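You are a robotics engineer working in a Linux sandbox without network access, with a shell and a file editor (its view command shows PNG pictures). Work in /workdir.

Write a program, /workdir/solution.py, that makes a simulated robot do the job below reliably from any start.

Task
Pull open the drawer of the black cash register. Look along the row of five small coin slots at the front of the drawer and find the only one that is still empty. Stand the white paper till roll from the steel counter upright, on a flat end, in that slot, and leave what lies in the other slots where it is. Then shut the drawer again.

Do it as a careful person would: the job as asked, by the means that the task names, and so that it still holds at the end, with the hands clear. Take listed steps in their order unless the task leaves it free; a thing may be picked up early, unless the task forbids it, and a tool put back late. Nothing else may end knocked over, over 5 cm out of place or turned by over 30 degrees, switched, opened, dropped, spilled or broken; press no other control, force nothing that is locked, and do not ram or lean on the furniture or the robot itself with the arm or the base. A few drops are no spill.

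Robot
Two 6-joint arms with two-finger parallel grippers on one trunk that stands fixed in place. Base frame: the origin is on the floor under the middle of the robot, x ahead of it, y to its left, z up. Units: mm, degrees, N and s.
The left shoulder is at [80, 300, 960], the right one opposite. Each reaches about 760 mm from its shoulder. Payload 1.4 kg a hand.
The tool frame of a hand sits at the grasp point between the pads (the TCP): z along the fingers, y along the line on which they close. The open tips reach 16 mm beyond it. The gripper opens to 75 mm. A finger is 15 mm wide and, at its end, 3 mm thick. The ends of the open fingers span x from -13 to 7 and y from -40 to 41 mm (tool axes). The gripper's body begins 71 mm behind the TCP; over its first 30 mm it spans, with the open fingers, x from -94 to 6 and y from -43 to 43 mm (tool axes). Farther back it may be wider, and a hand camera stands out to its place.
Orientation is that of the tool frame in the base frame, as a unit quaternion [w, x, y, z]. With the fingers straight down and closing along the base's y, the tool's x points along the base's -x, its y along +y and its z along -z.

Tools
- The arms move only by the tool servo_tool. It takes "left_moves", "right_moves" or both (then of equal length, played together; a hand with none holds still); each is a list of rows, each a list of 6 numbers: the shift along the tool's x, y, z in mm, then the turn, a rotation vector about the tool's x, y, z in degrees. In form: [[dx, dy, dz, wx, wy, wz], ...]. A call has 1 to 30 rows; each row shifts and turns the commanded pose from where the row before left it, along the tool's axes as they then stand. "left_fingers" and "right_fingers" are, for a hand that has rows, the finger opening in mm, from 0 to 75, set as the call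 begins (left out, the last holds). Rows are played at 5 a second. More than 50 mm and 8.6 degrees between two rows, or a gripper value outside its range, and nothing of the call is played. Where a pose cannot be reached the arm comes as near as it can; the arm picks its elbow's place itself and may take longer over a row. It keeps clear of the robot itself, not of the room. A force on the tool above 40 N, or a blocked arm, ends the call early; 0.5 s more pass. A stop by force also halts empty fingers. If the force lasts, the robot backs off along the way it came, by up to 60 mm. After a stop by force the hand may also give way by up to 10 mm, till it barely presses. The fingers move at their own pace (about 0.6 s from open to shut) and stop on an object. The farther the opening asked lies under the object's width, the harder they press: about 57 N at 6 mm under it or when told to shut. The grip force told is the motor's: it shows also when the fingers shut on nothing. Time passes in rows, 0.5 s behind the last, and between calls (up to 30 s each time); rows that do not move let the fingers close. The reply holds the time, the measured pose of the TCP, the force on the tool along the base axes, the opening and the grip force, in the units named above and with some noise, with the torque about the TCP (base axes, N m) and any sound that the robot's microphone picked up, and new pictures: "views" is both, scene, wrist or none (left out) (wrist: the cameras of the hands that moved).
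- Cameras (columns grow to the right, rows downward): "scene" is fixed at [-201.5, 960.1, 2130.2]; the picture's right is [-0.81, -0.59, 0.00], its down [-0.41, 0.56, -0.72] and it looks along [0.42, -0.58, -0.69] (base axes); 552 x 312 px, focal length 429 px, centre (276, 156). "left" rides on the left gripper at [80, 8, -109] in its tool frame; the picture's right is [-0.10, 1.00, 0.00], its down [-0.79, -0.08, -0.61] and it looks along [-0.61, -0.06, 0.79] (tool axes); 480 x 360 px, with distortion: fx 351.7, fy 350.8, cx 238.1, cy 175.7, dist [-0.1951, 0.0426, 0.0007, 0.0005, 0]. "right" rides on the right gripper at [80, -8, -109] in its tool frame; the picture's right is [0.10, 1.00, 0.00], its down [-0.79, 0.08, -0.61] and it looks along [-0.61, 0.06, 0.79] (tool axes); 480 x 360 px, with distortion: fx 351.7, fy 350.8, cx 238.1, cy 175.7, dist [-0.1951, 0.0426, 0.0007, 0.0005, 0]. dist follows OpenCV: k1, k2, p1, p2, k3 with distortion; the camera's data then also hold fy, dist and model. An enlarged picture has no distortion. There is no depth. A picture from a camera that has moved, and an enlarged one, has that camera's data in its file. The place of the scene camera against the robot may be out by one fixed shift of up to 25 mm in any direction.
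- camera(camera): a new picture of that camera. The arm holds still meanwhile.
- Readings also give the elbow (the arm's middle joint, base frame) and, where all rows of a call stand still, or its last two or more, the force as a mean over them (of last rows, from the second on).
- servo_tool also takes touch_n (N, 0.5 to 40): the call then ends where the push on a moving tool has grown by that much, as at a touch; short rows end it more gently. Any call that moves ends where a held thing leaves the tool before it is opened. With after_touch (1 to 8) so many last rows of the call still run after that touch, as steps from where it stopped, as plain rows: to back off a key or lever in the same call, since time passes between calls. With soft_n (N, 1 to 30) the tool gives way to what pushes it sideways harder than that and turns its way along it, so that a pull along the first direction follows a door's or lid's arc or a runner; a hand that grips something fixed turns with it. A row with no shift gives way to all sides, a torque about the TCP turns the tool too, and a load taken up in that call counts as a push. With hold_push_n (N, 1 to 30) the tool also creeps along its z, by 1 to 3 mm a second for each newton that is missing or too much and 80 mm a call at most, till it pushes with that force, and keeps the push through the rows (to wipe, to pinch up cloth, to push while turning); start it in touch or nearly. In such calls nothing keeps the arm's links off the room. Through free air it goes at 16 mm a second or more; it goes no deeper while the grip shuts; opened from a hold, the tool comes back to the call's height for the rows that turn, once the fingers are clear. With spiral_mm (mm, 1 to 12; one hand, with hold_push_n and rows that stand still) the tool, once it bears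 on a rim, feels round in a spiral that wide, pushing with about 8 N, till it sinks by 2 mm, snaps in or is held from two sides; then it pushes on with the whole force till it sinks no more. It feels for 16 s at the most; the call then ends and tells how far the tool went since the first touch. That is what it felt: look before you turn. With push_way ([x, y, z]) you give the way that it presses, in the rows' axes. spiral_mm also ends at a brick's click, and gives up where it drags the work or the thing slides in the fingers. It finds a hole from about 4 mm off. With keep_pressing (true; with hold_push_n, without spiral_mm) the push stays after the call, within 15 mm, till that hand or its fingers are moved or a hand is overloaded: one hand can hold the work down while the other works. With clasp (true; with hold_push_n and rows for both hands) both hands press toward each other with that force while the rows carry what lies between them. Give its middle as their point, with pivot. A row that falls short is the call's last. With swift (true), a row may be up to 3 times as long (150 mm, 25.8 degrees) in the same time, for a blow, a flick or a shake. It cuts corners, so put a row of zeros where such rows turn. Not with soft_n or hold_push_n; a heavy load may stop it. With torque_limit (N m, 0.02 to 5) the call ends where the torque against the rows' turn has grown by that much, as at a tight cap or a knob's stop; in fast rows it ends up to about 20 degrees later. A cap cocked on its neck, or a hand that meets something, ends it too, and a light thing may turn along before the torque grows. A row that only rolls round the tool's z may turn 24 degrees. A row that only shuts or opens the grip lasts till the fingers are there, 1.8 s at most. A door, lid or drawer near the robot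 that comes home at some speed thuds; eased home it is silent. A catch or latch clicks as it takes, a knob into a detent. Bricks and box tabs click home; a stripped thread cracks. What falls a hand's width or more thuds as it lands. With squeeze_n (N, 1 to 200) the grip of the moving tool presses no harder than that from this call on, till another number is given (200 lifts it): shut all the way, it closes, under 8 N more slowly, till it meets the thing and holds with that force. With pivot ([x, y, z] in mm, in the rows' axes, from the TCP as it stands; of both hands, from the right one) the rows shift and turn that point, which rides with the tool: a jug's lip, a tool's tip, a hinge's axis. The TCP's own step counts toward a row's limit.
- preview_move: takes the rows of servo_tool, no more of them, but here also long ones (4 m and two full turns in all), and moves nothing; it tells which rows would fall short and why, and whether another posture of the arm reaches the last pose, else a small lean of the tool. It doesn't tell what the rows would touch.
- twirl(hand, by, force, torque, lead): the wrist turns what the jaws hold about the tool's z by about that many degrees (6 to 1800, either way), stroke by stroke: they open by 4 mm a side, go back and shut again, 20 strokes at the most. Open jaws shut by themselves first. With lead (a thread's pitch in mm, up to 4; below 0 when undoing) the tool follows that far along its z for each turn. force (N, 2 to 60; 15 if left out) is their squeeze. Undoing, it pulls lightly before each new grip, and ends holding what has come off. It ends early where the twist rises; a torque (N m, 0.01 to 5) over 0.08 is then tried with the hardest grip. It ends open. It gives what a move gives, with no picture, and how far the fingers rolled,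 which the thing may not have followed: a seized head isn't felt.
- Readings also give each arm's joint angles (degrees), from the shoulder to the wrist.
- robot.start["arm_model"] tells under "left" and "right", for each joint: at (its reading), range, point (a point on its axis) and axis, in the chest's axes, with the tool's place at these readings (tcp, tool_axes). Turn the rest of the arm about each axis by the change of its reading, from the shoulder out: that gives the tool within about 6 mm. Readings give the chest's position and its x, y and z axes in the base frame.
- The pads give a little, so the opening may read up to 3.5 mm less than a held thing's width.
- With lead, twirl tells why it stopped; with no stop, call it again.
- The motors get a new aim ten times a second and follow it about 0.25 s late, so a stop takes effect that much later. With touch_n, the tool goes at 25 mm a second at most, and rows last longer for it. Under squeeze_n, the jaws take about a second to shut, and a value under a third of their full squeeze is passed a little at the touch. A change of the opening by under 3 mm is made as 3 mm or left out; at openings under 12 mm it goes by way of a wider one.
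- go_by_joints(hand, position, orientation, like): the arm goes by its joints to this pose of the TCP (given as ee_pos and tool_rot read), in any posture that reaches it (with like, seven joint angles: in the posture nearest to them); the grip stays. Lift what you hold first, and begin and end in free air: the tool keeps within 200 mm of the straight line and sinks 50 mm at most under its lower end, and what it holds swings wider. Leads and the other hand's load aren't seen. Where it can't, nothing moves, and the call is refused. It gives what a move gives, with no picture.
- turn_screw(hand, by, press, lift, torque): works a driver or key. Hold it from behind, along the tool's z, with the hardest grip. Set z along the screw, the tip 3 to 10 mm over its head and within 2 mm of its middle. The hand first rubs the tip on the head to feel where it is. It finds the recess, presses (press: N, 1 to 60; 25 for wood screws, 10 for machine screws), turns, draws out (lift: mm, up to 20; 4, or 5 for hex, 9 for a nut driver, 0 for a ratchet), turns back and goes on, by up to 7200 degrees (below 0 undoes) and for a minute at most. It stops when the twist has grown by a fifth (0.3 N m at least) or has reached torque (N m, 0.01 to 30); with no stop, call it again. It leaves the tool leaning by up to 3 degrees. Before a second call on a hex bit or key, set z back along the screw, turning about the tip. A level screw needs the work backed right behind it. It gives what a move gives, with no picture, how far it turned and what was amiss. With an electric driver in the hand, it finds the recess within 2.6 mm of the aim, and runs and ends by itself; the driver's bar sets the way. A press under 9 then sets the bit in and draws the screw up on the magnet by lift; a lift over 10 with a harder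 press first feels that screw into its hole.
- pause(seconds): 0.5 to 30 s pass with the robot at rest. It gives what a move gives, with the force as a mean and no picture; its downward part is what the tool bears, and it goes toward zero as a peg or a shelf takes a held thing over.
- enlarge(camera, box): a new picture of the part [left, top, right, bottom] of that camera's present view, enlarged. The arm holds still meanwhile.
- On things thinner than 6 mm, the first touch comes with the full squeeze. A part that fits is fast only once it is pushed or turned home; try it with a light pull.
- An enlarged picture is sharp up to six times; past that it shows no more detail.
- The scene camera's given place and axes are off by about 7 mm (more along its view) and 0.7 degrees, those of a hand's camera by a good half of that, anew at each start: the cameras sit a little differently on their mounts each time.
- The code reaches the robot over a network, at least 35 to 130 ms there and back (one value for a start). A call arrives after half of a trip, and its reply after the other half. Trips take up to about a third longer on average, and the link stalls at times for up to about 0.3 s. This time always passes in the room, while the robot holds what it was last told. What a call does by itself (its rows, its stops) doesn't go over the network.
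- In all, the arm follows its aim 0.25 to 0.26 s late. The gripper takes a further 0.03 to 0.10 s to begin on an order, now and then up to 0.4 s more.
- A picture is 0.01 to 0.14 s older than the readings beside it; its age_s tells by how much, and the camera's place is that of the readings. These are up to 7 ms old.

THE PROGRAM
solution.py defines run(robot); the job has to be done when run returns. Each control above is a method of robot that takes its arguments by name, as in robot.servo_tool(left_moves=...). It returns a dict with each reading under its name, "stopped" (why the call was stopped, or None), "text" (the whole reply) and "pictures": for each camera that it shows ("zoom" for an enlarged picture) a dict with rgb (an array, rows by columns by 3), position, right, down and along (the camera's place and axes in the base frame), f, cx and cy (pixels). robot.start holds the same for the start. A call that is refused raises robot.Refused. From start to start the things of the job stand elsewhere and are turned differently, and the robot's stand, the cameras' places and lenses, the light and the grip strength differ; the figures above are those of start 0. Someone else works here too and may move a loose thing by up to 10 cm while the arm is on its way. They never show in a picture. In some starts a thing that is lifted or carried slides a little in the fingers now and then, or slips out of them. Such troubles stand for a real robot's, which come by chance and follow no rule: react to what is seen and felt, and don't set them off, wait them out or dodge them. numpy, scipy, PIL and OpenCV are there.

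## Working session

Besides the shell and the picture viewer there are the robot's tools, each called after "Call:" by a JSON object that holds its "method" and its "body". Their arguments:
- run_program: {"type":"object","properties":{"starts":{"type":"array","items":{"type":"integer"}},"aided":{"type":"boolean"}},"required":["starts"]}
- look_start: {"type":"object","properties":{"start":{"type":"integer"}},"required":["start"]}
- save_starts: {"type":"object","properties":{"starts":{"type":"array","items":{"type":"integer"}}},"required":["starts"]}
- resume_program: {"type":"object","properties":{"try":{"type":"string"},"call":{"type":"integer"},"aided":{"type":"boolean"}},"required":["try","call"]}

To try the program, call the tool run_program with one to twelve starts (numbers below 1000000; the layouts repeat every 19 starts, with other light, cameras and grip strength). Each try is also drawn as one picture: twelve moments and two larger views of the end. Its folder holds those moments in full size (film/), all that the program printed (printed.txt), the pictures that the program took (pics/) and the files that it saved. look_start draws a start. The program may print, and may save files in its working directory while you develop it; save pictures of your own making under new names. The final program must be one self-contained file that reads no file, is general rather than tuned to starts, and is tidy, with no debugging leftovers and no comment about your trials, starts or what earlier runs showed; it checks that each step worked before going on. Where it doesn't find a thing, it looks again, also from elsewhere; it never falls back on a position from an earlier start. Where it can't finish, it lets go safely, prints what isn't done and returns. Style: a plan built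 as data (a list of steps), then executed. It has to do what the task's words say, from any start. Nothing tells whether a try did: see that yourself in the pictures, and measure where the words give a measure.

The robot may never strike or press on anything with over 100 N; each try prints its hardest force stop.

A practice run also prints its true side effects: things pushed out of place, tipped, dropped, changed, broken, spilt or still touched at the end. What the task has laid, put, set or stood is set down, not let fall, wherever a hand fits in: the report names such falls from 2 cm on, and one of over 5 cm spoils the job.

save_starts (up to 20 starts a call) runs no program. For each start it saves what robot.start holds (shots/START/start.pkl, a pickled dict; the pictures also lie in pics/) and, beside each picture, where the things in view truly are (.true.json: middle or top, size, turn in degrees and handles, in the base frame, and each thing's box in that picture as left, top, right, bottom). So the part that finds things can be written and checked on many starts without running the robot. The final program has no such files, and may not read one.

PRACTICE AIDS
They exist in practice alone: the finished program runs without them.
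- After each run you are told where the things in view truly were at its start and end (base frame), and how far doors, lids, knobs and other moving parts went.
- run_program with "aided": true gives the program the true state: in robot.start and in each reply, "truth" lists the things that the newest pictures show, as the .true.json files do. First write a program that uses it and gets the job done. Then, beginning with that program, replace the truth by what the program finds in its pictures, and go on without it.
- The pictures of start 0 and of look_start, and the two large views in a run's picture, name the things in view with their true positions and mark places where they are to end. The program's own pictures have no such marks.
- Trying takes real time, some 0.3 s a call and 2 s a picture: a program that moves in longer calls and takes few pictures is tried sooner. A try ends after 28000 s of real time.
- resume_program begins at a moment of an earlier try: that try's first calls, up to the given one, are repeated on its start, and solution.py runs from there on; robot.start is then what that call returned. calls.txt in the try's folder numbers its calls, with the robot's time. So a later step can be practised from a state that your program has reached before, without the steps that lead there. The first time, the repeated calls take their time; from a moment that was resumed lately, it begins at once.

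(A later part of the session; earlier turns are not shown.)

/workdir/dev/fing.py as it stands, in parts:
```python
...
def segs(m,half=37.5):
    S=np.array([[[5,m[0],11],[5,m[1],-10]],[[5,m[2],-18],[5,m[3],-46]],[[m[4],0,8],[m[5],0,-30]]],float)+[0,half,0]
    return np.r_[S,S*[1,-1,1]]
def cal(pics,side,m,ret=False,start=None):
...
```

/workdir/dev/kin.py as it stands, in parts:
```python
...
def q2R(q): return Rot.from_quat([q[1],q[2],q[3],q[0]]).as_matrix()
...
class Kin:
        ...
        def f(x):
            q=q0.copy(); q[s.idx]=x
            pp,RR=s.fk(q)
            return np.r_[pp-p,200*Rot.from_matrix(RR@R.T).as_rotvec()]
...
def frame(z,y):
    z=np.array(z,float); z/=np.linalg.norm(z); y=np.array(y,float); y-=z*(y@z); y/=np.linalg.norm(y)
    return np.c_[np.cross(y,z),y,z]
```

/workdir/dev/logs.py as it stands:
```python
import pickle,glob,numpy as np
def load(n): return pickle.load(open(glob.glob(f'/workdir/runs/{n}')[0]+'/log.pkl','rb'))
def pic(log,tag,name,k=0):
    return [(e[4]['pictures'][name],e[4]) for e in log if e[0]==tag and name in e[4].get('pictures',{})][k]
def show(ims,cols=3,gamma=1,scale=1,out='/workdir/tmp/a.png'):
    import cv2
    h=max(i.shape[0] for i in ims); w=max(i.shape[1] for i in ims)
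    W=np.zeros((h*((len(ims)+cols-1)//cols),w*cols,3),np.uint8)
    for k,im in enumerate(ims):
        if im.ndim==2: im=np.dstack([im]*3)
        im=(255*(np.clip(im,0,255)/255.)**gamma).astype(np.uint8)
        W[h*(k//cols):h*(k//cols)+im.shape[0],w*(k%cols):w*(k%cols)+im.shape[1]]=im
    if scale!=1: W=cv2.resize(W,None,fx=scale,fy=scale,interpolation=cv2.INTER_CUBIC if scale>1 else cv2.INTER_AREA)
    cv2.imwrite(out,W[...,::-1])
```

View /workdir/tmp/a.png

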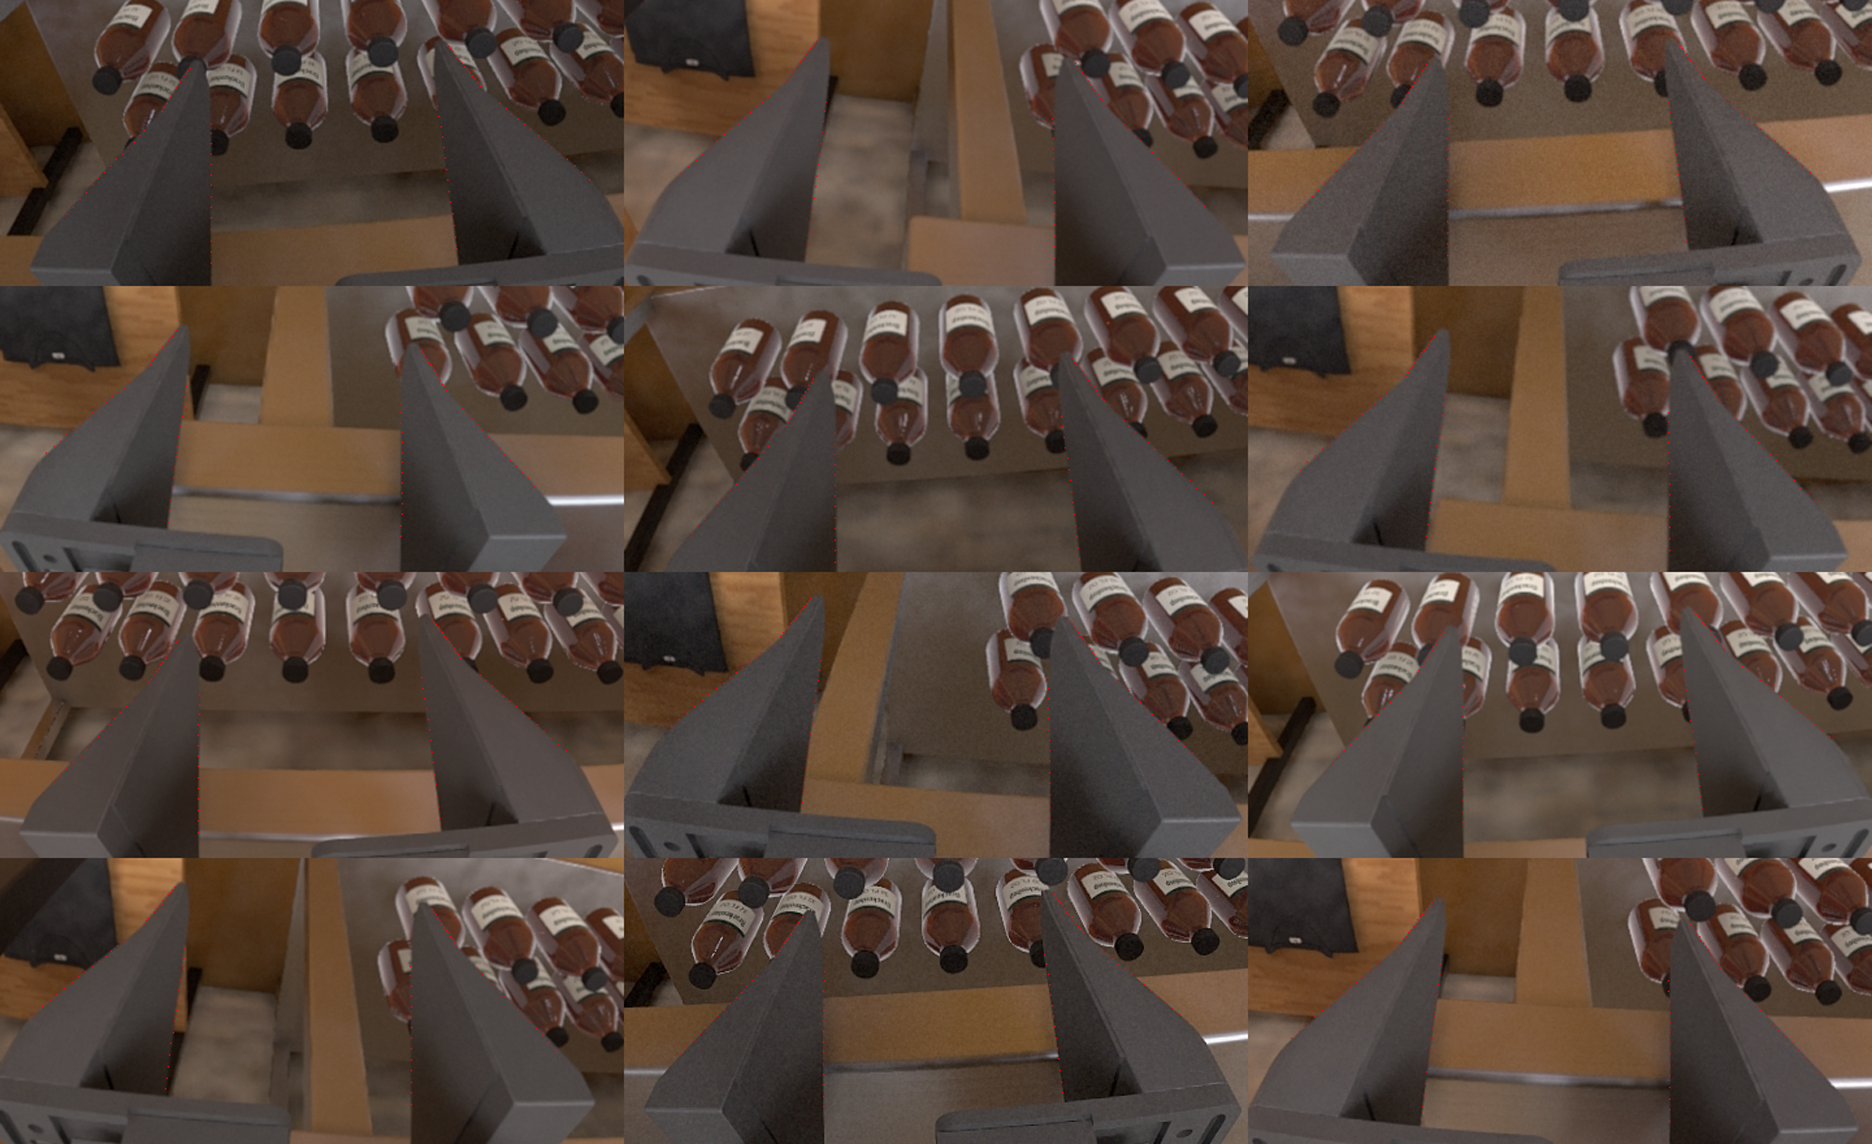

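```bash
cd /workdir; sed -i 's/\[\[5,m\[0\],11\],\[5,m\[1\],-10\]\],\[\[5,m\[2\],-18\],\[5,m\[3\],-46\]\]/[[6.6,m[0],11],[6.6,m[1],-10]],[[6.6,m[2],-18],[6.6,m[3],-46]]/' dev/fing.py; python3 - <<'E'
import sys; sys.path.insert(0,'dev')
from fing import *
import time
m=np.array([2.55, 6.14, 9.05, 20.68, -14.7, -39.2])
for s in [2,5,7,11,12,13,14,15]:
    L=load(f'00[89]_start{s}'); st=pickle.load(open(f'shots/{s}/start.pkl','rb'))
    o=[]
    t=time.time()
    for side,tags in (('right',['top_closed','top']),('left',['rollview'])):
        for c in [st['pictures'][side]]+[pic(L,t,side)[0] for t in tags]:
            b,sc=cal([c],side,m); o.append(f'{b} {sc:.2f}')
    print(s,' | '.join(o))
ims=[]
for n in ['008_start3','009_start12','009_start14','008_start6']:
    L=load(n); ims+=[pic(L,'scene_pad','zoom')[0]['rgb'],pic(L,'pad','zoom')[0]['rgb']]
show(ims[:6],2,1,1.7)
E
```

```text
2 [ 2.4 -1.6  1.2] 0.27 | [ 2.4 -1.4  2. ] 0.32 | [ 2.3 -1.6  1.7] 0.29 | [ 7.3 -2.3  6.9] 0.25 | [ 7.5 -2.5  7.1] 0.31
5 [-0.3 -1.   3.9] 0.28 | [-0.3 -1.   3.2] 0.35 | [ 0.1 -1.   2.7] 0.35 | [ 0.1  1.6 -2.3] 0.23 | [ 0.4  1.7 -3.1] 0.25
7 [ 6.2 -0.2  1.5] 0.28 | [ 5.9 -0.4  1.8] 0.35 | [ 6.  -0.4  2.1] 0.34 | [-1.8 -2.2  1.3] 0.21 | [-1.8 -2.4  2. ] 0.26
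11 [ 0.1  2.  -6.4] 0.27 | [-0.5  2.1 -4.6] 0.36 | [-0.3  2.  -5.2] 0.39 | [-3.   0.1  5.8] 0.23 | [-2.9  0.1  5.6] 0.29
12 [ 5.   4.5 -5.9] 0.28 | [ 5.   4.5 -6.6] 0.36 | [ 5.   4.5 -6.9] 0.36 | [ 2.8 -2.5 -2.6] 0.22 | [ 3.4 -2.5 -3.7] 0.23
13 [ 2.1  2.  -1.8] 0.35 | [ 2.3  2.  -2.4] 0.34 | [ 2.2  2.  -2.3] 0.40 | [ 1.   3.3 -3. ] 0.24 | [ 1.1  3.3 -3.2] 0.34
14 [ 4.3 -1.  -4.4] 0.31 | [ 4.5 -1.  -5.6] 0.36 | [ 4.6 -1.1 -5. ] 0.36 | [-3.6 -1.2 -0.8] 0.22 | [-3.7 -1.2 -0.7] 0.34
15 [-5.1 -0.3  9.8] 0.26 | [-5.  -0.3  9.3] 0.35 | [-5.  -0.3  9.3] 0.37 | [-5.2 -1.3  2.2] 0.24 | [-5.2 -1.3  2.2] 0.32
```

View /workdir/tmp/a.png

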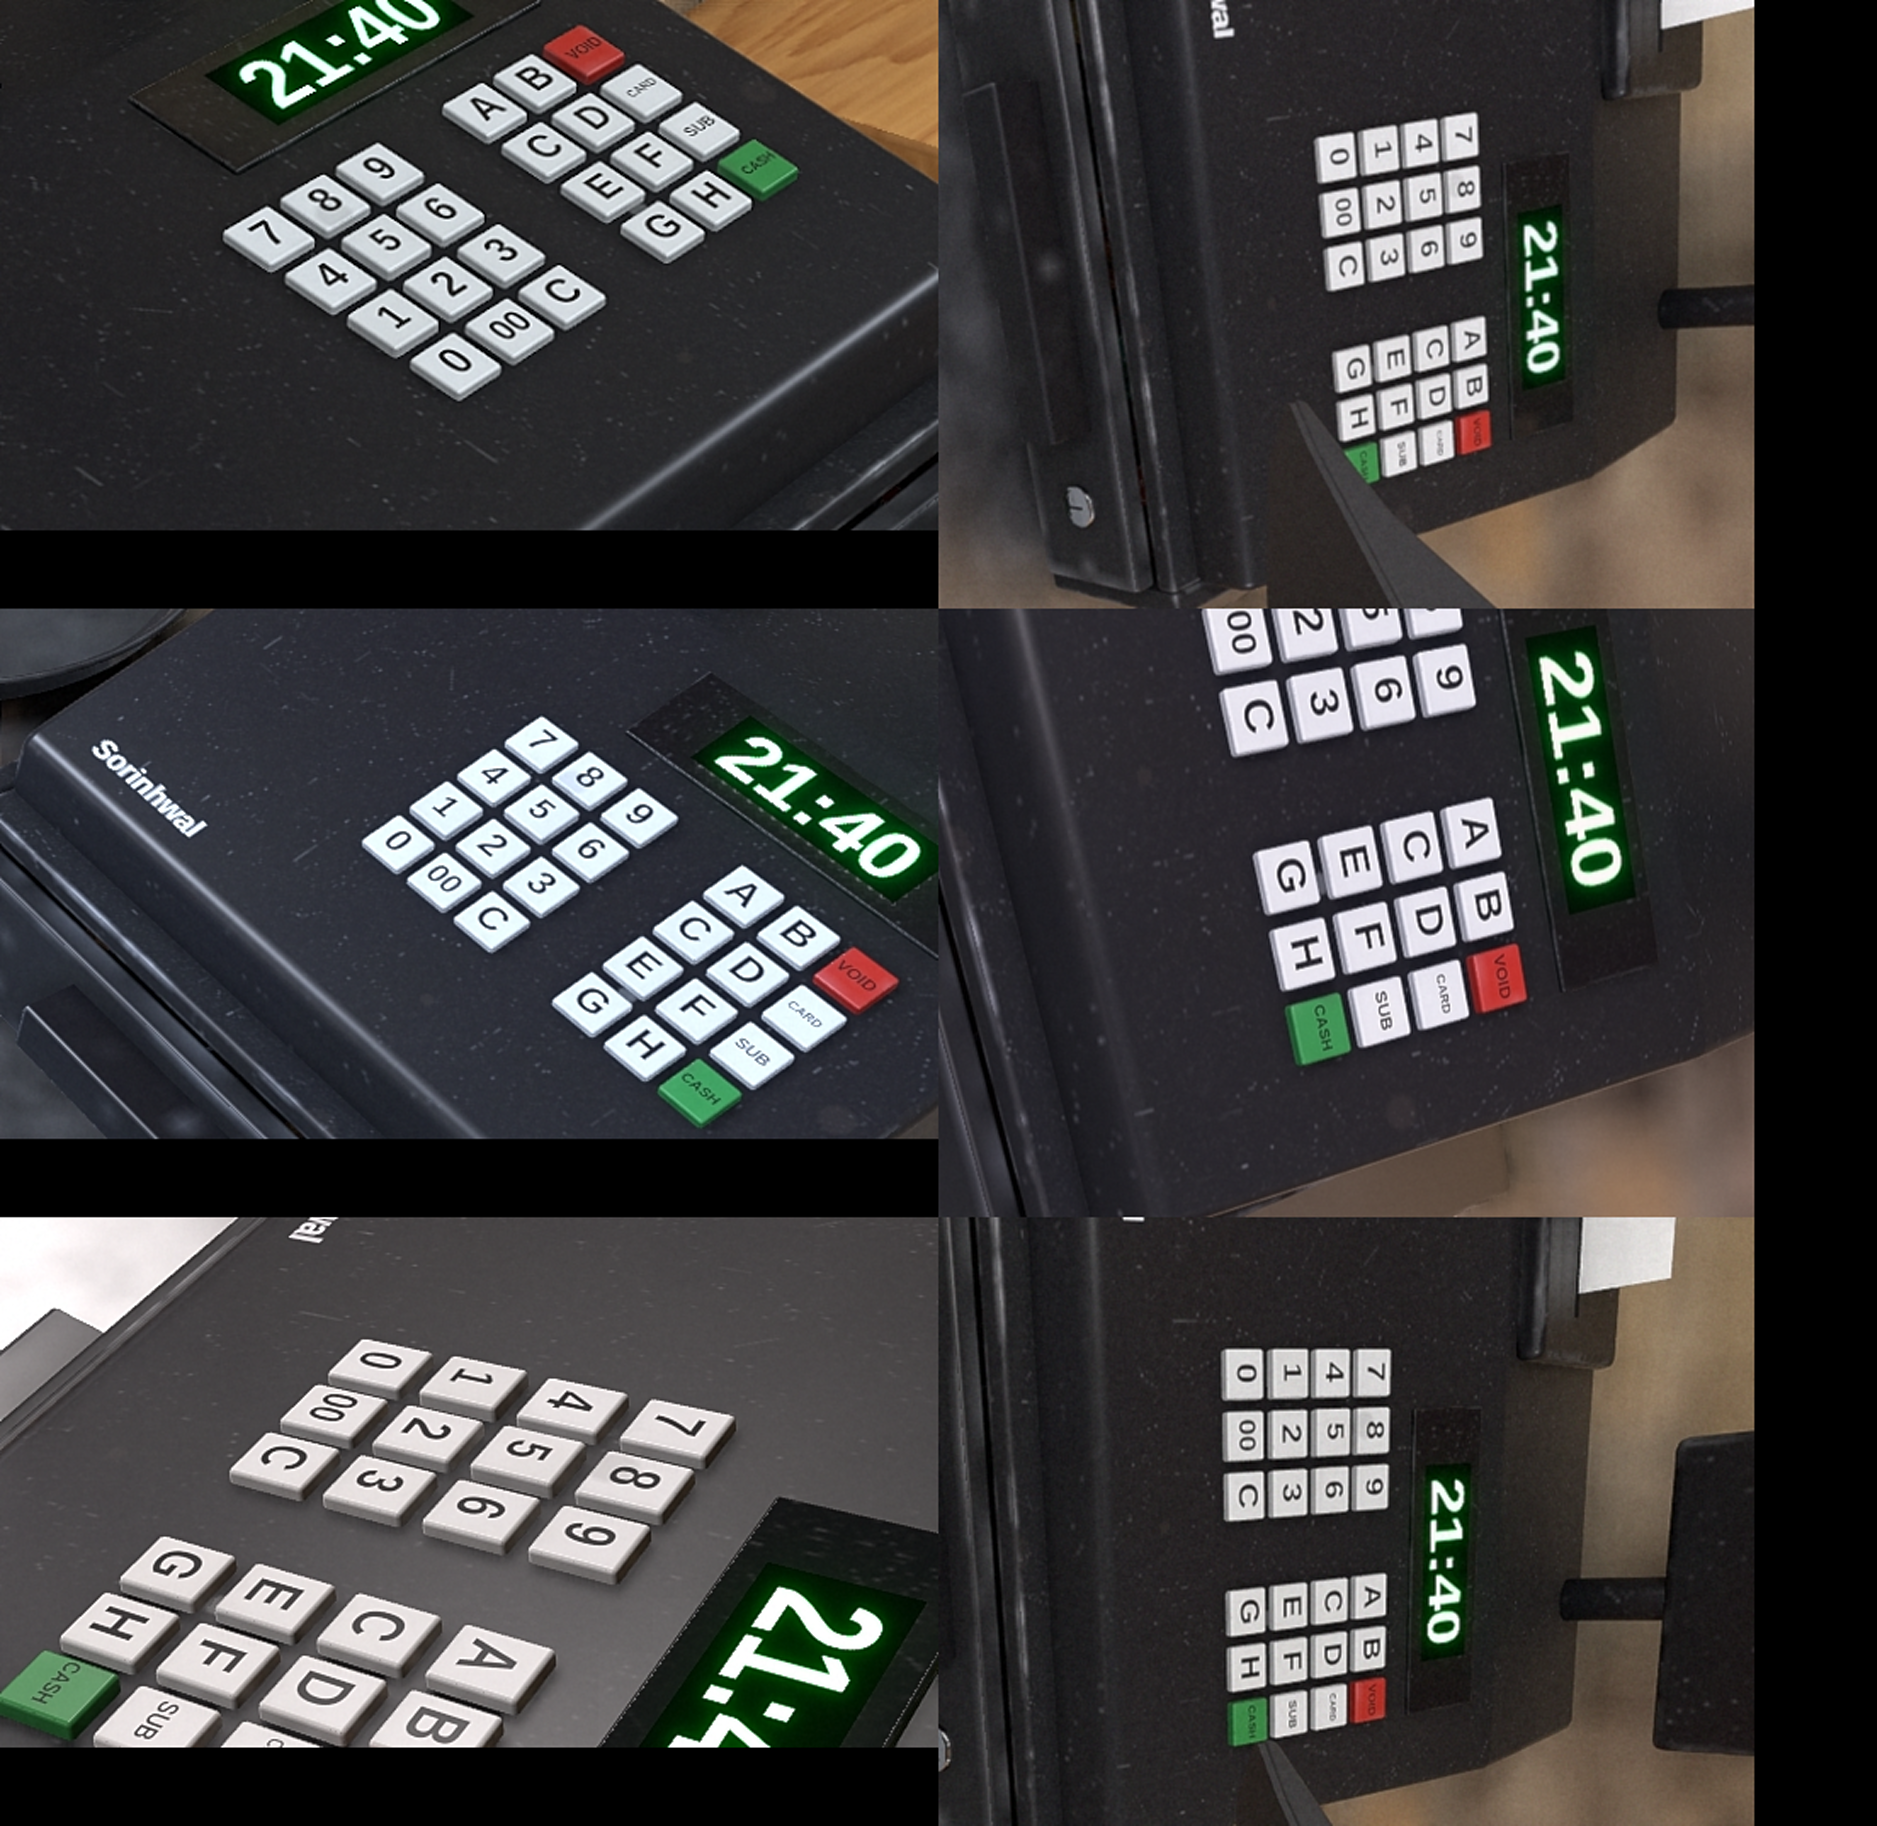

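```bash
cd /workdir; python3 - <<'E'
import sys; sys.path.insert(0,'dev')
from fing import *
ims=[]
for s in [2,3,4,5,6,7,8,10,11,12,13,14,15,16,17,18]:
    L=load(f'00[89]_start{s}'); c,r=pic(L,'rollview','left'); ims.append(c['rgb'][:260])
    print(s,[(t.get('middle') or t.get('top')) for t in r['truth'] if 'roll' in t['name']],((np.array(c['position'])-r['left_ee_pos'])@q2R(r['left_tool_rot'])),end=' ; ')
show(ims,4)
print([t for t in pic(L,'pad','zoom')[1]['truth']][:6])
E
```

```text
2 [None] [  80.2    7.9 -108.7] ; 3 [None] [  80.4    7.8 -108.8] ; 4 [None] [  80.7    7.3 -108.8] ; 5 [None] [  80.5    8.1 -108.7] ; 6 [None] [  80.6    8.  -109. ] ; 7 [None] [  80.8    8.3 -109. ] ; 8 [None] [  80.2    7.7 -109. ] ; 10 [None] [  79.8    7.9 -108.9] ; 11 [None] [  80.8    7.8 -108.9] ; 12 [None] [  80.     7.7 -108.8] ; 13 [None] [  80.4    7.9 -109.1] ; 14 [None] [  80.8    7.6 -108.9] ; 15 [None] [  80.2    8.  -109. ] ; 16 [None] [  80.7    8.  -109. ] ; 17 [None] [  80.6    8.3 -108.7] ; 18 [None] [  80.2    7.9 -108.9] ; [{'name': 'cash register cash drawer', 'centre': [875.0, -100.0, 936.0], 'handles': [[706.0, -100.0, 956.0]], 'moves': 'slides', 'axis': [-1.0, 0.0, 0.0], 'now': 0.0, 'shut_open': [0.0, 300.0]}, {'name': 'till roll', 'centre': [605.0, 196.0, 925.0], 'size': [50.0, 50.0, 50.0], 'yaw': -151.0, 'tilt': 0, 'foot_top_z': [900.0, 950.0]}, {'name': 'cash register cash key', 'centre': [827.0, -219.0, 1054.0], 'handles': [[827.0, -219.0, 1055.0]], 'moves': 'slides', 'axis': [0.3, 0.0, -0.95], 'now': -0.0, 'shut_open': [0.0, 2.0]}, {'name': 'cash register one key', 'centre': [850.0, -75.0, 1061.0], 'handles': [[849.0, -75.0, 1063.0]], 'moves': 'slides', 'axis': [0.3, 0.0, -0.95], 'now': -0.0, 'shut_open': [0.0, 2.0]}, {'name': 'cash register five key',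 'centre': [873.0, -99.0, 1068.0], 'handles': [[872.0, -99.0, 1070.0]], 'moves': 'slides', 'axis': [0.3, 0.0, -0.95], 'now': -0.0, 'shut_open': [0.0, 2.0]}, {'name': 'cash register void key', 'centre': [896.0, -219.0, 1076.0], 'handles': [[895.0, -219.0, 1077.0]], 'moves': 'slides', 'axis': [0.3, 0.0, -0.95], 'now': -0.0, 'shut_open': [0.0, 2.0]}]
```

View /workdir/tmp/a.png

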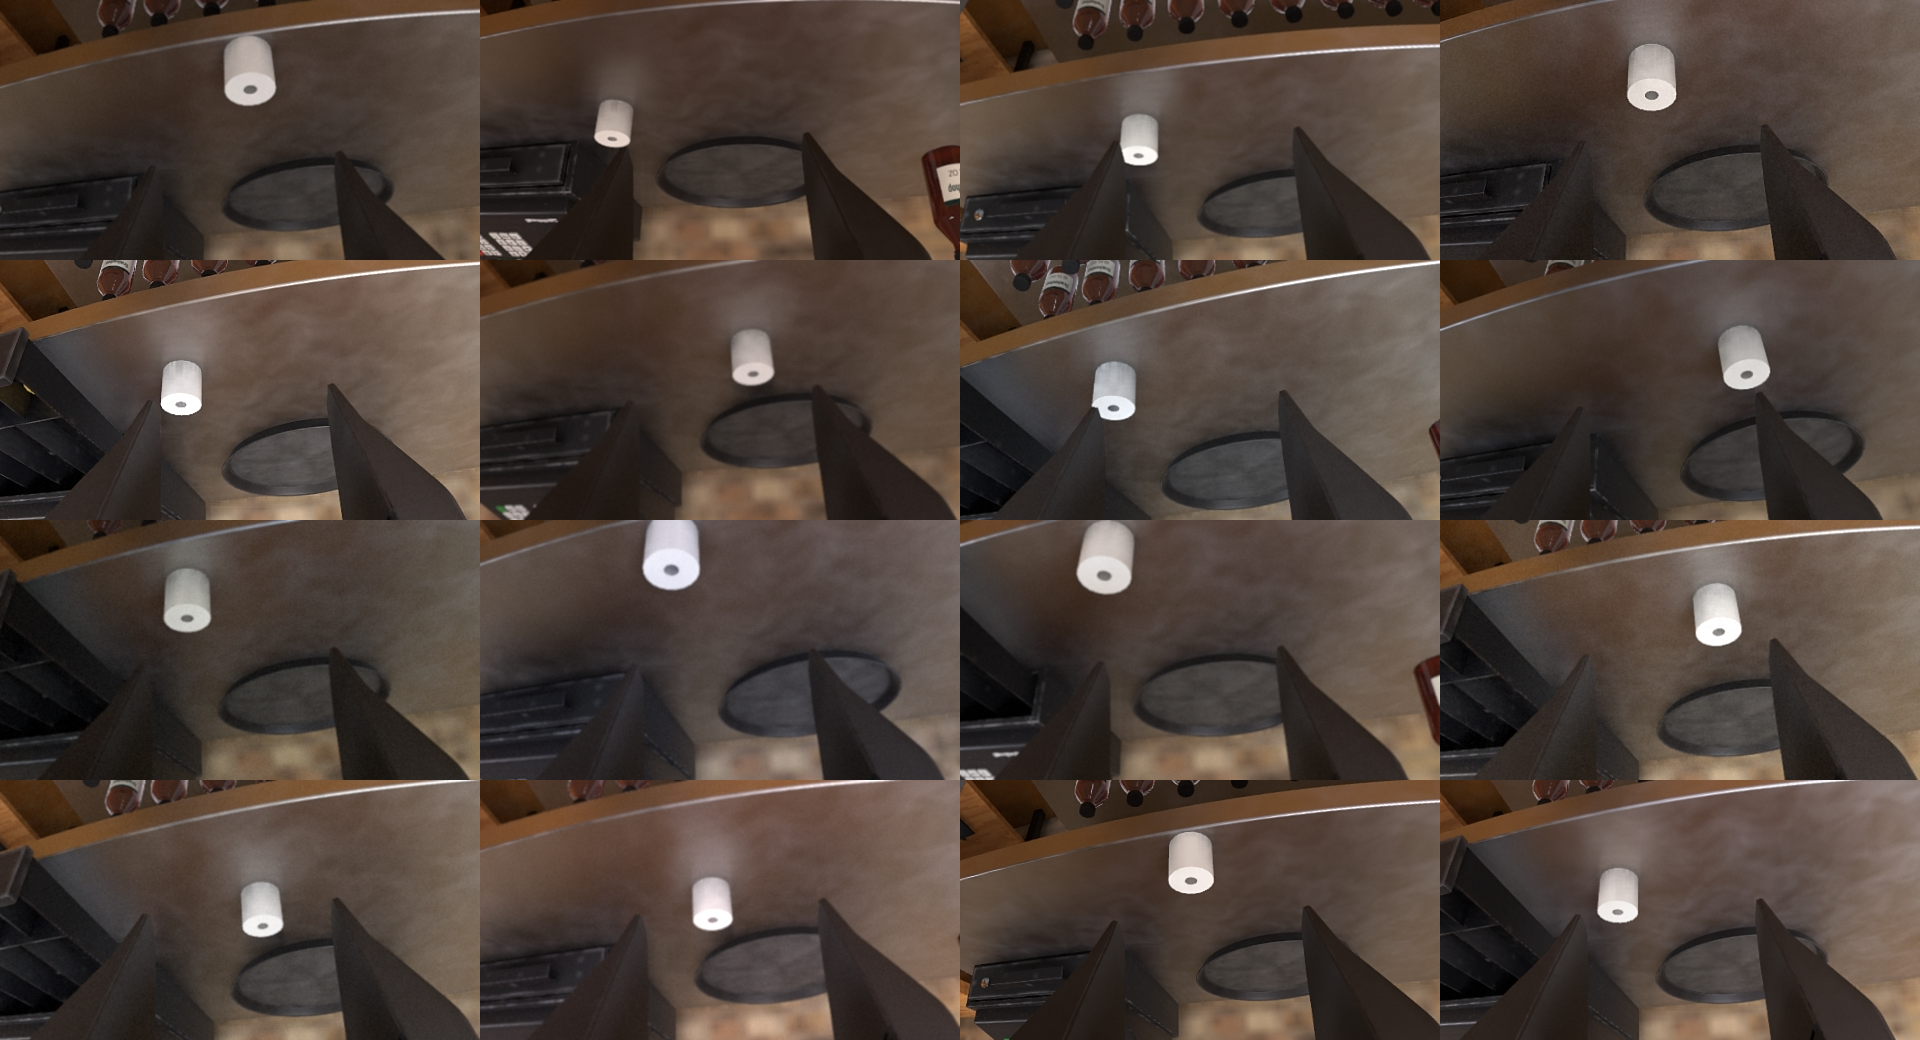

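```bash
cd /workdir; cat > dev/vision.py <<'E'
import cv2
import numpy as np
from scipy.optimize import least_squares
from scipy.spatial.transform import Rotation

# ---------------------------------------------------------------- geometry

UP = np.array([0.0, 0.0, 1.0])


def rot(vector):
    """Rotation matrices of rotation vectors in degrees."""
    return Rotation.from_rotvec(np.array(vector, float), degrees=True).as_matrix()


def rotvec(matrix):
    return Rotation.from_matrix(matrix).as_rotvec(degrees=True)


def norm(v):
    return np.linalg.norm(v, axis=-1)


def unit(v):
    return v / np.maximum(norm(v), 1e-9)[..., None]


def grid(*axes):
    return np.stack(np.meshgrid(*axes, indexing='ij'), -1).reshape(-1, len(axes)).astype(float)


def search(score, best, spread, first=3000, rounds=7):
    """Maximise a batch score by random search in a shrinking neighbourhood."""
    rng = np.random.default_rng(0)
    best, spread = np.array(best, float), np.array(spread, float)
    for count in [first] + [300] * rounds:
        trials = np.vstack([best, best + spread * rng.uniform(-1, 1, (count, len(best)))])
        scores = score(trials)
        best, spread = trials[scores.argmax()], spread * (0.3 if count == first else 0.65)
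    return best, scores.max()


# ---------------------------------------------------------------- the things

COUNTER = 900.0
ROLL_RADIUS, ROLL_HALF, CORE_RADIUS = 25.0, 25.0, 6.3

KEY_AXES = rot([0, -17.6, 0])
KEY_SPOTS = grid(24 * np.arange(4), [25, 1, -23, -71, -95, -119])
KEYS = np.array([120.5, 0, 155.3]) + np.c_[KEY_SPOTS, np.zeros(24)] @ KEY_AXES.T
KEY_HALF = np.where(KEY_SPOTS[:, 1] < -110, 10.5, 9.5)
KEY_HEIGHT = 3.0
GREEN_KEY, RED_KEY = 5, 23
WHITE_KEYS = [k for k in range(24) if k not in (GREEN_KEY, RED_KEY)]

SLOT_X, SLOT_FLOOR, DIVIDER_TOP = 86.0, 23.0, 58.7
SLOT_Y = 62.4 * np.array([2, 1, 0, -1, -2])
DIVIDERS = np.array([[[52, y, DIVIDER_TOP], [124, y, DIVIDER_TOP]] for y in SLOT_Y[1:] + 31.2]
                    + [[[132.4, y - 36, 65.5], [132.4, y + 36, 65.5]] for y in (-111, -37, 37, 111)]
                    + [[[x, y, 64], [x + 60, y, 64]] for x in (140, 200) for y in (-78, 0, 78)])


# ---------------------------------------------------------------- pictures

def sample(image, uv):
    """Bilinear samples of an image at the pixels uv[..., 2]."""
    flat = np.asarray(uv, np.float32).reshape(-1, 1, 2)
    parts = [cv2.remap(image, flat[i:i + 30000], None, cv2.INTER_LINEAR, borderMode=cv2.BORDER_REPLICATE)
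             for i in range(0, len(flat), 30000)]
    return np.concatenate(parts).reshape(uv.shape[:-1] + image.shape[2:])


def blur(image, sigma):
    return cv2.GaussianBlur(image, (0, 0), sigma)


class View:
    """A picture with its camera: place p and axes R (right, down, along)."""

    def __init__(self, picture):
        self.rgb = np.asarray(picture['rgb'], np.float32)
        self.grey = self.rgb.mean(2)
        self.size = np.array(self.rgb.shape[1::-1])
        self.p = np.array(picture['position'], float)
        self.R = Rotation.from_matrix(np.c_[picture['right'], picture['down'], picture['along']]).as_matrix()
        self.f = np.array([picture['f'], picture.get('fy', picture['f'])])
        self.c = np.array([picture['cx'], picture['cy']])
        self.dist = np.array(picture.get('dist', np.zeros(5)), float)

    def project(self, points):
        local = (points - self.p) @ self.R
        x = local[..., :2] / np.maximum(local[..., 2:], 1.0)
        k1, k2, p1, p2, k3 = self.dist
        r2 = (x * x).sum(-1, keepdims=True)
        x = x * (1 + r2 * (k1 + r2 * (k2 + r2 * k3)) + 2 * (x @ [p2, p1])[..., None]) + r2 * [p2, p1]
        return x * self.f + self.c

    def ray(self, uv):
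        x = ((np.array(uv, float) - self.c) / self.f).reshape(1, 1, 2)
        return unit(self.R @ np.append(cv2.undistortPoints(x, np.eye(3), self.dist), 1))

    def inside(self, uv, margin=2):
        return ((uv >= margin) & (uv <= self.size - 1 - margin)).all(-1)

    def scale(self, point):
        """Pixels to a millimetre at that point."""
        return self.f[0] / norm(point - self.p)


def blobs(mask, least):
    """Centres and areas of a mask's patches, the largest first."""
    _, _, stats, centres = cv2.connectedComponentsWithStats(mask.astype(np.uint8))
    found = [(c, a) for c, a in zip(centres[1:], stats[1:, cv2.CC_STAT_AREA]) if a >= least]
    return sorted(found, key=lambda blob: -blob[1])


def snap(view, pieces, ridge, reach):
    """Find short model lines in the picture.

    A piece is two end points and a point on its brighter side. Returns where each was found (pixel), its normal
    and its contrast. A ridge is a thin bright line, else it is a step. The reach is in mm."""
    a, b, bright = np.moveaxis(view.project(pieces), 1, 0)
    middle, normal = (a + b) / 2, unit((b - a)[:, ::-1] * [1, -1])
    normal *= np.where(((bright - middle) * normal).sum(1) < 0, -1, 1)[:, None]
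    scale = view.scale(pieces[:, :2].mean((0, 1)))
    gap = int(4 * np.clip(2.5 * scale, 2.5, 6))
    span = int(4 * max(reach * scale, 1.5))
    offsets = np.arange(-span - gap, span + gap + 1) / 4
    along = a[:, None] + (b - a)[:, None] * np.linspace(0, 1, 15)[:, None]
    profile = sample(view.grey, along[:, :, None] + normal[:, None, None] * offsets[:, None]).mean(1)
    profile = cv2.GaussianBlur(profile, (13, 1), 2.5)

    def shifted(by):
        return profile[:, gap + by:gap + by + 2 * span + 1]

    contrast = np.where(ridge[:, None], shifted(0) - (shifted(-gap) + shifted(gap)) / 2, shifted(3) - shifted(-3))
    near = offsets[gap:-gap]
    peak = (contrast * (1 - 0.3 * (near / near[-1]) ** 2)).argmax(1)
    rows = np.arange(len(peak))
    peak = np.array([max(range(max(k - 2, 0), min(k + 3, len(near))), key=c.__getitem__) for k, c in zip(peak, contrast)])
    found = middle + normal * near[peak, None]
    valid = view.inside(a) & view.inside(b) & view.inside(found, 3) & (peak > 0) & (peak < 2 * span)
    return found, normal, contrast[rows, peak] * valid


def fit(view, model, ridge, sigma, reaches):
    """Fit the parameters of model(x) -> pieces to the picture. Returns them and which pieces were matched."""
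    x = np.zeros(len(sigma))
    for reach in reaches:
        found, normal, contrast = snap(view, model(x), ridge, reach)
        full = np.where(ridge, 4.0, max(0.5 * np.percentile(contrast[~ridge], 80), 6.0) if (~ridge).any() else 1)
        weight = np.clip(1.5 * contrast / full - 0.5, 0, 1)
        noise = max(0.4, 0.15 * reach * view.scale(model(x)[0, 0]))

        def misses(x):
            return ((view.project(model(x)[:, :2]).mean(1) - found) * normal).sum(1)

        for _ in range(3):
            trust = weight / np.sqrt(1 + (misses(x) / (2.5 * noise)) ** 2 * (_ > 0 or reach != reaches[0]))
            x = least_squares(lambda x: np.r_[trust * misses(x) / noise, x / sigma], x, max_nfev=6).x
    return x, (weight > 0.3) & (np.abs(misses(x)) < 3 * noise)


# ---------------------------------------------------------------- seeing the register

class Pose:
    def __init__(self, p, R):
        self.p, self.R = np.array(p, float), np.array(R, float)

    def __call__(self, points):
        """Local points in the outer frame."""
        return self.p + np.asarray(points, float) @ self.R.T

    def local(self, points):
        return (points - self.p) @ self.R


def spot_keypad(view):
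    """The register's rough pose as this camera sees it, from the green or red key among the white ones, or None."""
    r, g, b = np.moveaxis(blur(view.rgb, 0.7), 2, 0)
    green, red = (g - np.maximum(r, b)) / (g + 20), (r - 1.3 * np.maximum(g, b)) / (r + 20)
    around = np.r_[grid([-21, 93], KEY_SPOTS[:6, 1]), grid(24 * np.arange(4), [46, -44, -50, -140])]
    dark = KEYS[0] + np.c_[around - KEY_SPOTS[0], np.full(len(around), -KEY_HEIGHT)] @ KEY_AXES.T
    points = np.r_[KEYS[WHITE_KEYS], dark, KEYS[[GREEN_KEY, RED_KEY]]]
    best, best_score = None, 0.55
    for key, mask in ((GREEN_KEY, green > 0.2), (RED_KEY, red > 0.25)):
        for centre, area in blobs(mask, 6)[:25]:
            ray = view.ray(centre)
            distance = (COUNTER + KEYS[key, 2] - view.p[2]) / min(ray[2], -0.05)
            width = 21 * view.f[0] / max(distance, 1)
            if not (100 < distance < 2500 and 0.1 < area / width ** 2 < 2.5):
                continue
            white = blur(cv2.dilate(view.rgb.min(2), np.ones((1 + 2 * int(width / 12),) * 2)), 0.15 * width)

            def pose(x):
                return view.p + ray * distance * np.exp(x[:, :1]), rot(x[:, 1:] * [1, 1, 0]) @ rot(x[:, 1:] * UP)

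            def score(x):
                p, R = pose(x)
                uv = view.project(p[:, None] + (points - KEYS[key]) @ R.transpose(0, 2, 1))
                value, seen = sample(white, uv), view.inside(uv)
                level = np.percentile(value[:, :22], 70, axis=1)[:, None] + 10
                lit = np.clip(value / level, 0.3, 1) - 0.65
                colours = np.clip(sample(green, uv[:, -2]), 0, 0.2) + np.clip(sample(red, uv[:, -1]), 0, 0.2)
                return 1.25 * ((lit * seen)[:, :22].mean(1) - (lit * seen)[:, 22:-2].mean(1)) + 0.4 * colours

            x, value = search(score, np.zeros(4), [0.35, 9, 9, 45], rounds=4)
            if value > best_score:
                p, R = (part[0] for part in pose(x[None]))
                best, best_score = Pose(p - R @ KEYS[key], R), value
    if best is not None: best.score=best_score
    return best


def key_edges(eye):
    """The outlines of the keys as they show from the eye (register frame)."""
    pieces = []
    for centre, half in zip(KEYS, KEY_HALF):
        for out, along in ((0, 1), (1, 0)):
            for sign in (-1, 1):
                outward, step = sign * KEY_AXES[:, out], 0.75 * half * KEY_AXES[:, along]
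                middle = centre + half * outward
                middle = middle - KEY_HEIGHT * KEY_AXES[:, 2] * ((eye - middle) @ outward > 0)
                pieces.append([middle - step, middle + step, centre])
    return np.array(pieces)


def fit_register(view, rough, opening=None, reaches=(7, 5, 3, 2, 2)):
    """Refine the register's pose on the keys, and on the dividers if the drawer is open.

    Returns the pose, the opening and the shares of key edges and of dividers that were matched."""
    keys = key_edges(rough.local(view.p))
    lines = DIVIDERS[:0 if opening is None else None, [0, 1, 0]]
    ridge = np.arange(len(keys) + len(lines)) >= len(keys)
    pivot = KEYS.mean(0)

    def pose(x):
        R = rot(x[3:6]) @ rough.R
        return Pose(rough(pivot) + x[:3] - R @ pivot, R)

    def model(x):
        return pose(x)(np.r_[keys, lines - [(opening or 0) + x[6], 0, 0]])

    x, matched = fit(view, model, ridge, np.array([20, 20, 20, 5, 5, 5, 5.0]), reaches)
    P=pose(x); P.model=model(x); P.matched=matched
    return P, (opening or 0) + x[6], matched[~ridge].mean(), matched[ridge].sum() / len(DIVIDERS)


# ---------------------------------------------------------------- seeing the roll

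def roll_outline(eye, centre, axis):
    """Pieces of the outline of rolls (centres and axes in rows), and of the core's rim on the end that shows."""
    centre, axis = centre[:, None], axis[:, None]
    height = ((eye - centre) * axis).sum(-1, keepdims=True)
    across = eye - centre - height * axis
    front, side = unit(across), np.cross(axis, unit(across))
    limb = np.arccos(np.clip(ROLL_RADIUS / norm(across)[..., None], 0, 1))

    def point(angle, level, radius):
        return centre + level * axis + radius * (np.cos(angle) * front + np.sin(angle) * side)

    def arc(first, last, count, level, radius, bright):
        angles = [first + (last - first) * (np.arange(count) + t)[:, None] / count for t in (0.2, 0.8, 0.5)]
        bulge = radius / np.cos(0.25 * (last - first) / count)
        return np.stack([point(angles[0], level, bulge), point(angles[1], level, bulge), bright(angles[2])], 2)

    def middle(angle):
        return centre + 0 * angle

    pieces = []
    for end in (1, -1):
        shows = end * height > ROLL_HALF
        pieces.append(arc(np.where(shows, limb, -limb), np.where(shows, 2 * np.pi - limb, limb), 10,
                          end * ROLL_HALF, ROLL_RADIUS, middle))
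        levels = np.linspace(-22, 22, 7)[:, None]
        pieces.append(np.stack([point(end * limb, levels[:-1], ROLL_RADIUS), point(end * limb, levels[1:], ROLL_RADIUS),
                                middle(levels[1:])], 2))
    level = np.sign(height) * ROLL_HALF
    pieces.append(arc(0 * limb, 2 * np.pi, 8, level, CORE_RADIUS, lambda angle: point(angle, level, 15)))
    return np.concatenate(pieces, 1)


def roll_score(view, light, centres, axes):
    """How much brighter than their surroundings rolls at these places would be."""
    a, b, bright = np.moveaxis(view.project(roll_outline(view.p, centres, axes)), 2, 0)
    middle = (a + b) / 2
    step = unit(bright - middle) * 3.5 * view.scale(centres)[:, None, None]
    contrast = np.clip(sample(light, middle + step) - sample(light, middle - step), -0.3, 0.7)
    return (contrast * view.inside(middle)).mean(1)


def fit_roll(view, centre, axis):
    """Refine a roll's centre and axis on its outline. Also returns the share of the outline that was matched."""
    def place(x):
        return centre + x[:3], rot(x[3:]) @ axis

    def model(x):
        return roll_outline(view.p, *(part[None] for part in place(x)))[0]

    x, matched = fit(view, model, np.zeros(40, bool), np.array([25, 25, 25, 8, 8, 8.0]), (5, 3, 2, 1.5))
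    view.dbg=(model(x),matched)
    return *place(x), matched[:32].mean(), matched[32:].mean()


def spot_roll(view, level):
    """Roll-like things in the picture whose centre is near that height, as (centre, axis, outline share, core share)."""
    white = view.rgb.min(2)
    light = np.log(blur(white, 1.0) + 25)
    seeds = []
    for size in 5 * 1.5 ** np.arange(7):
        response = blur(white, 0.5 * size) - blur(white, 1.5 * size)
        peaks = (response == cv2.dilate(response, np.ones((2 * int(size) + 1,) * 2))) & (response > 15)
        for v, u in zip(*np.nonzero(peaks)):
            ray = view.ray((u, v))
            distance = (level - view.p[2]) / min(ray[2], -0.02)
            if distance > 0 and 0.5 < size / (ROLL_RADIUS * view.f[0] / distance) < 2:
                seeds.append((response[v, u], ray, ROLL_RADIUS * view.f[0] / size))
    found = []
    for _, ray, distance in sorted(seeds, key=lambda seed: -seed[0])[:6]:
        if any(norm(np.cross(ray, known[0] - view.p)) < 25 and known[2] > 0.7 for known in found):
            continue
        for lying in (False, True):
            def place(x):
                centres = view.p + (ray * distance + x[:, :2] @ view.R.T[:2]) * np.exp(x[:, 2:3])
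                return centres, rot(x[:, 3:]) @ ([1.0, 0, 0] if lying else UP)

            x, score = search(lambda x: roll_score(view, light, *place(x)), np.zeros(6),
                              [16, 16, 0.4, 6, 6, 90 * lying], first=1500)
            if score > 0.15:
                found.append(fit_roll(view, *(part[0] for part in place(x[None])))+(score,view.dbg))
    return sorted(found, key=lambda roll: -roll[2] - 0.25 * roll[3])
E
cat > dev/tv1.py <<'E'
import sys,time; sys.path.insert(0,'dev')
from logs import *
from vision import *
np.set_printoptions(precision=1,suppress=True,linewidth=200)
def draw(v,pieces,matched,k=2,gamma=1):
    im=cv2.resize((255*(v.rgb/255)**gamma).astype(np.uint8),None,fx=k,fy=k,interpolation=cv2.INTER_CUBIC)
    for (a,b,_),m in zip(v.project(pieces),matched):
        if np.abs([a,b]).max()<3000: cv2.line(im,tuple(((a+.5)*k*16-8).astype(int)),tuple(((b+.5)*k*16-8).astype(int)),(0,160,255) if m else (255,0,0),1,cv2.LINE_AA,4)
    return im
if __name__=='__main__':
  ims=[]
  for s in [2,3,4,5,6,7,8,10,11,12,13,14,15,16,17,18]:
    L=load(f'00[89]_start{s}'); st=pickle.load(open(f'shots/{s}/start.pkl','rb'))
    h=np.array([t for t in L[0][4]['truth']+L[1][4]['truth'] if 'drawer' in t['name']][0]['handles'][0])-[0,0,56]
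    o=[]
    for c in (st['pictures']['scene'],pic(L,'scene_pad','zoom')[0],pic(L,'top_closed','right')[0],pic(L,'pad','zoom')[0]):
        v=View(c); t=time.time(); P=spot_keypad(v)
        if P is None: o.append('None'); continue
        Q,_,m,_=fit_register(v,P)
        o.append(f'{P.score:.2f} m{m:.2f} {Q.p-h}{rotvec(Q.R)}')
        if c is pic(L,'top_closed','right')[0]: ims.append(draw(v,Q.model,Q.matched)[:400,460:])
    print(s,' | '.join(o),round(time.time()-t,1))
  show(ims,4)
E
python3 dev/tv1.py
```

```text
2 None | 0.64 m0.58 [ 7.1 16.3 -1.3][0.9 0.1 0.2] | 0.97 m0.93 [9.1 4.7 3.2][ 2.4 -1.  -1.2] | 0.98 m0.81 [8.4 4.1 5. ][ 2.2 -0.6 -1.3] 0.2
3 0.95 m0.95 [11.2 -6.3  6. ][-0.4 -2.  -0.3] | 0.98 m0.94 [-6.2  6.4 16.2][ 0.2 -0.8  0.1] | 0.97 m0.94 [13.2 16.1 25. ][ 0.8 -3.4  2.1] | 0.98 m0.90 [14.2 15.5 23.6][ 0.7 -3.6  2. ] 0.2
4 0.70 m0.76 [-20.    3.1   2.1][ 0.8  0.3 -0.3] | 0.72 m0.71 [-19.1   1.4   1.5][ 0.6  0.3 -0.3] | 0.81 m0.66 [ 6.6 16.2 16.2][ 2.7 -1.3 -0.7] | 0.81 m0.68 [ 6.1 15.8 15.9][ 2.7 -1.3 -0.7] 0.2
5 None | None | 0.97 m0.95 [16.8  0.5 23.1][-0.  -3.8  0.2] | 0.97 m0.90 [17.4  0.1 22.4][-0.1 -3.9  0.2] 0.2
6 0.97 m0.96 [-6.6 19.6 -0.9][-0.2 -0.3 -0.1] | 0.98 m0.91 [-7.2 18.3 -1.5][-0.2  0.3 -0.1] | 0.97 m0.95 [-10.5  10.1 -20.1][1.  2.4 1.2] | 0.99 m0.95 [-11.    9.8 -19.9][0.9 2.5 1.1] 0.2
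7 0.96 m0.91 [-25.8  21.4  17.6][0.2 0.7 1.4] | 0.97 m0.96 [-10.8   7.3   4.5][-0.7  0.7  0. ] | 0.96 m0.94 [13.4  9.2 16.1][ 0.4 -3.6  2.7] | 0.97 m0.90 [13.7  8.8 15.9][ 0.3 -3.6  2.6] 0.2
8 0.94 m0.96 [ 3.2 27.2  6.3][ 0.9 -0.9  1.1] | 0.98 m0.86 [ 0.6 24.1  8.3][ 0.4 -0.3  0.7] | 0.97 m0.96 [13.5  0.6  8.6][-3.7 -3.2  4.3] | 0.99 m0.95 [14.7  0.1  7.8][-3.8 -3.3  4.1] 0.2
10 0.96 m0.78 [-34.1  47.1  27.6][3.3 0.2 2.4] | 0.98 m0.94 [ 11.1  15.1 -21.8][0.9 0.3 0.2] | 0.72 m0.57 [11.  13.1 18.6][ 0.8 -2.9  1.3] | 0.79 m0.68 [ 8.  11.5 18.1][ 0.7 -2.5  1.2] 0.2
11 0.91 m0.93 [-23.  -13.7   5.9][-0.  -0.7 -0.5] | 0.90 m0.73 [-22.6 -11.3   4.2][-0.3 -0.9 -0.6] | 0.96 m0.96 [ 3.1 10.2 -9.2][-0.4 -0.4  2.2] | 0.97 m0.92 [  3.7   9.6 -10.7][-0.5 -0.5  2.2] 0.2
12 0.96 m0.99 [ 14.9 -18.4  -4. ][-0.2 -0.1 -0.2] | 0.98 m0.83 [ 17.  -18.4  -6.9][-0.1 -0.1 -0.1] | 0.78 m0.67 [ 17.4 -10.  -10. ][-4.4 -4.2  3.5] | 0.82 m0.70 [ 16.6 -10.7 -11.3][-4.5 -4.   3.5] 0.2
13 0.72 m0.93 [11.9 16.3  2.9][0.4 0.2 0.1] | 0.84 m0.81 [12.8 20.8  3.3][ 0.1 -0.3  0.1] | 0.87 m0.82 [ 3.8 -2.3 -9.8][-0.8  0.3  0.1] | 0.87 m0.81 [  4.6  -2.9 -10.4][-0.9  0.2  0.1] 0.2
14 0.74 m0.61 [-36.1  29.6  -6.2][ 1.3  2.  -0.3] | 0.71 m0.53 [-27.6  20.5  -5.3][ 0.9  0.1 -0.5] | 0.97 m0.95 [  1.4   7.5 -11.7][ 3.7  2.2 -2.6] | 0.98 m0.92 [  1.8   7.3 -12.4][ 3.7  2.2 -2.6] 0.2
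15 0.96 m0.75 [ 26.2 -13.3  -7.1][-0.2 -1.4  0.3] | 0.98 m0.94 [ 21.7 -11.8  -6.4][-0.2 -0.4 -0.1] | 0.97 m0.96 [-6.4  1.4 -0.8][-1.3  0.2  2.4] | 0.97 m0.89 [-4.3  0.6 -2.9][-1.7 -0.1  2.2] 0.2
16 0.96 m0.96 [-13.5  25.1  -6.3][-0.4 -0.8  0.3] | 0.98 m0.83 [ -9.4  29.3 -14.1][ 0.2 -0.2  0.7] | 0.97 m0.96 [10.9  4.5 17.6][-0.7 -2.9  0.8] | 0.98 m0.89 [11.1  3.7 16.7][-0.8 -2.9  0.8] 0.2
17 None | None | 0.96 m0.96 [27.6 13.3 49. ][ 3.5 -5.7  0.2] | 0.98 m0.71 [24.5 12.8 51.4][ 3.5 -4.1  0. ] 0.2
18 None | None | 0.97 m0.97 [ 3.5 -1.9 -7.5][ 0.1  0.6 -0.5] | 0.98 m0.93 [ 4.4 -2.2 -8.8][ 0.2  0.3 -0.4] 0.2
```

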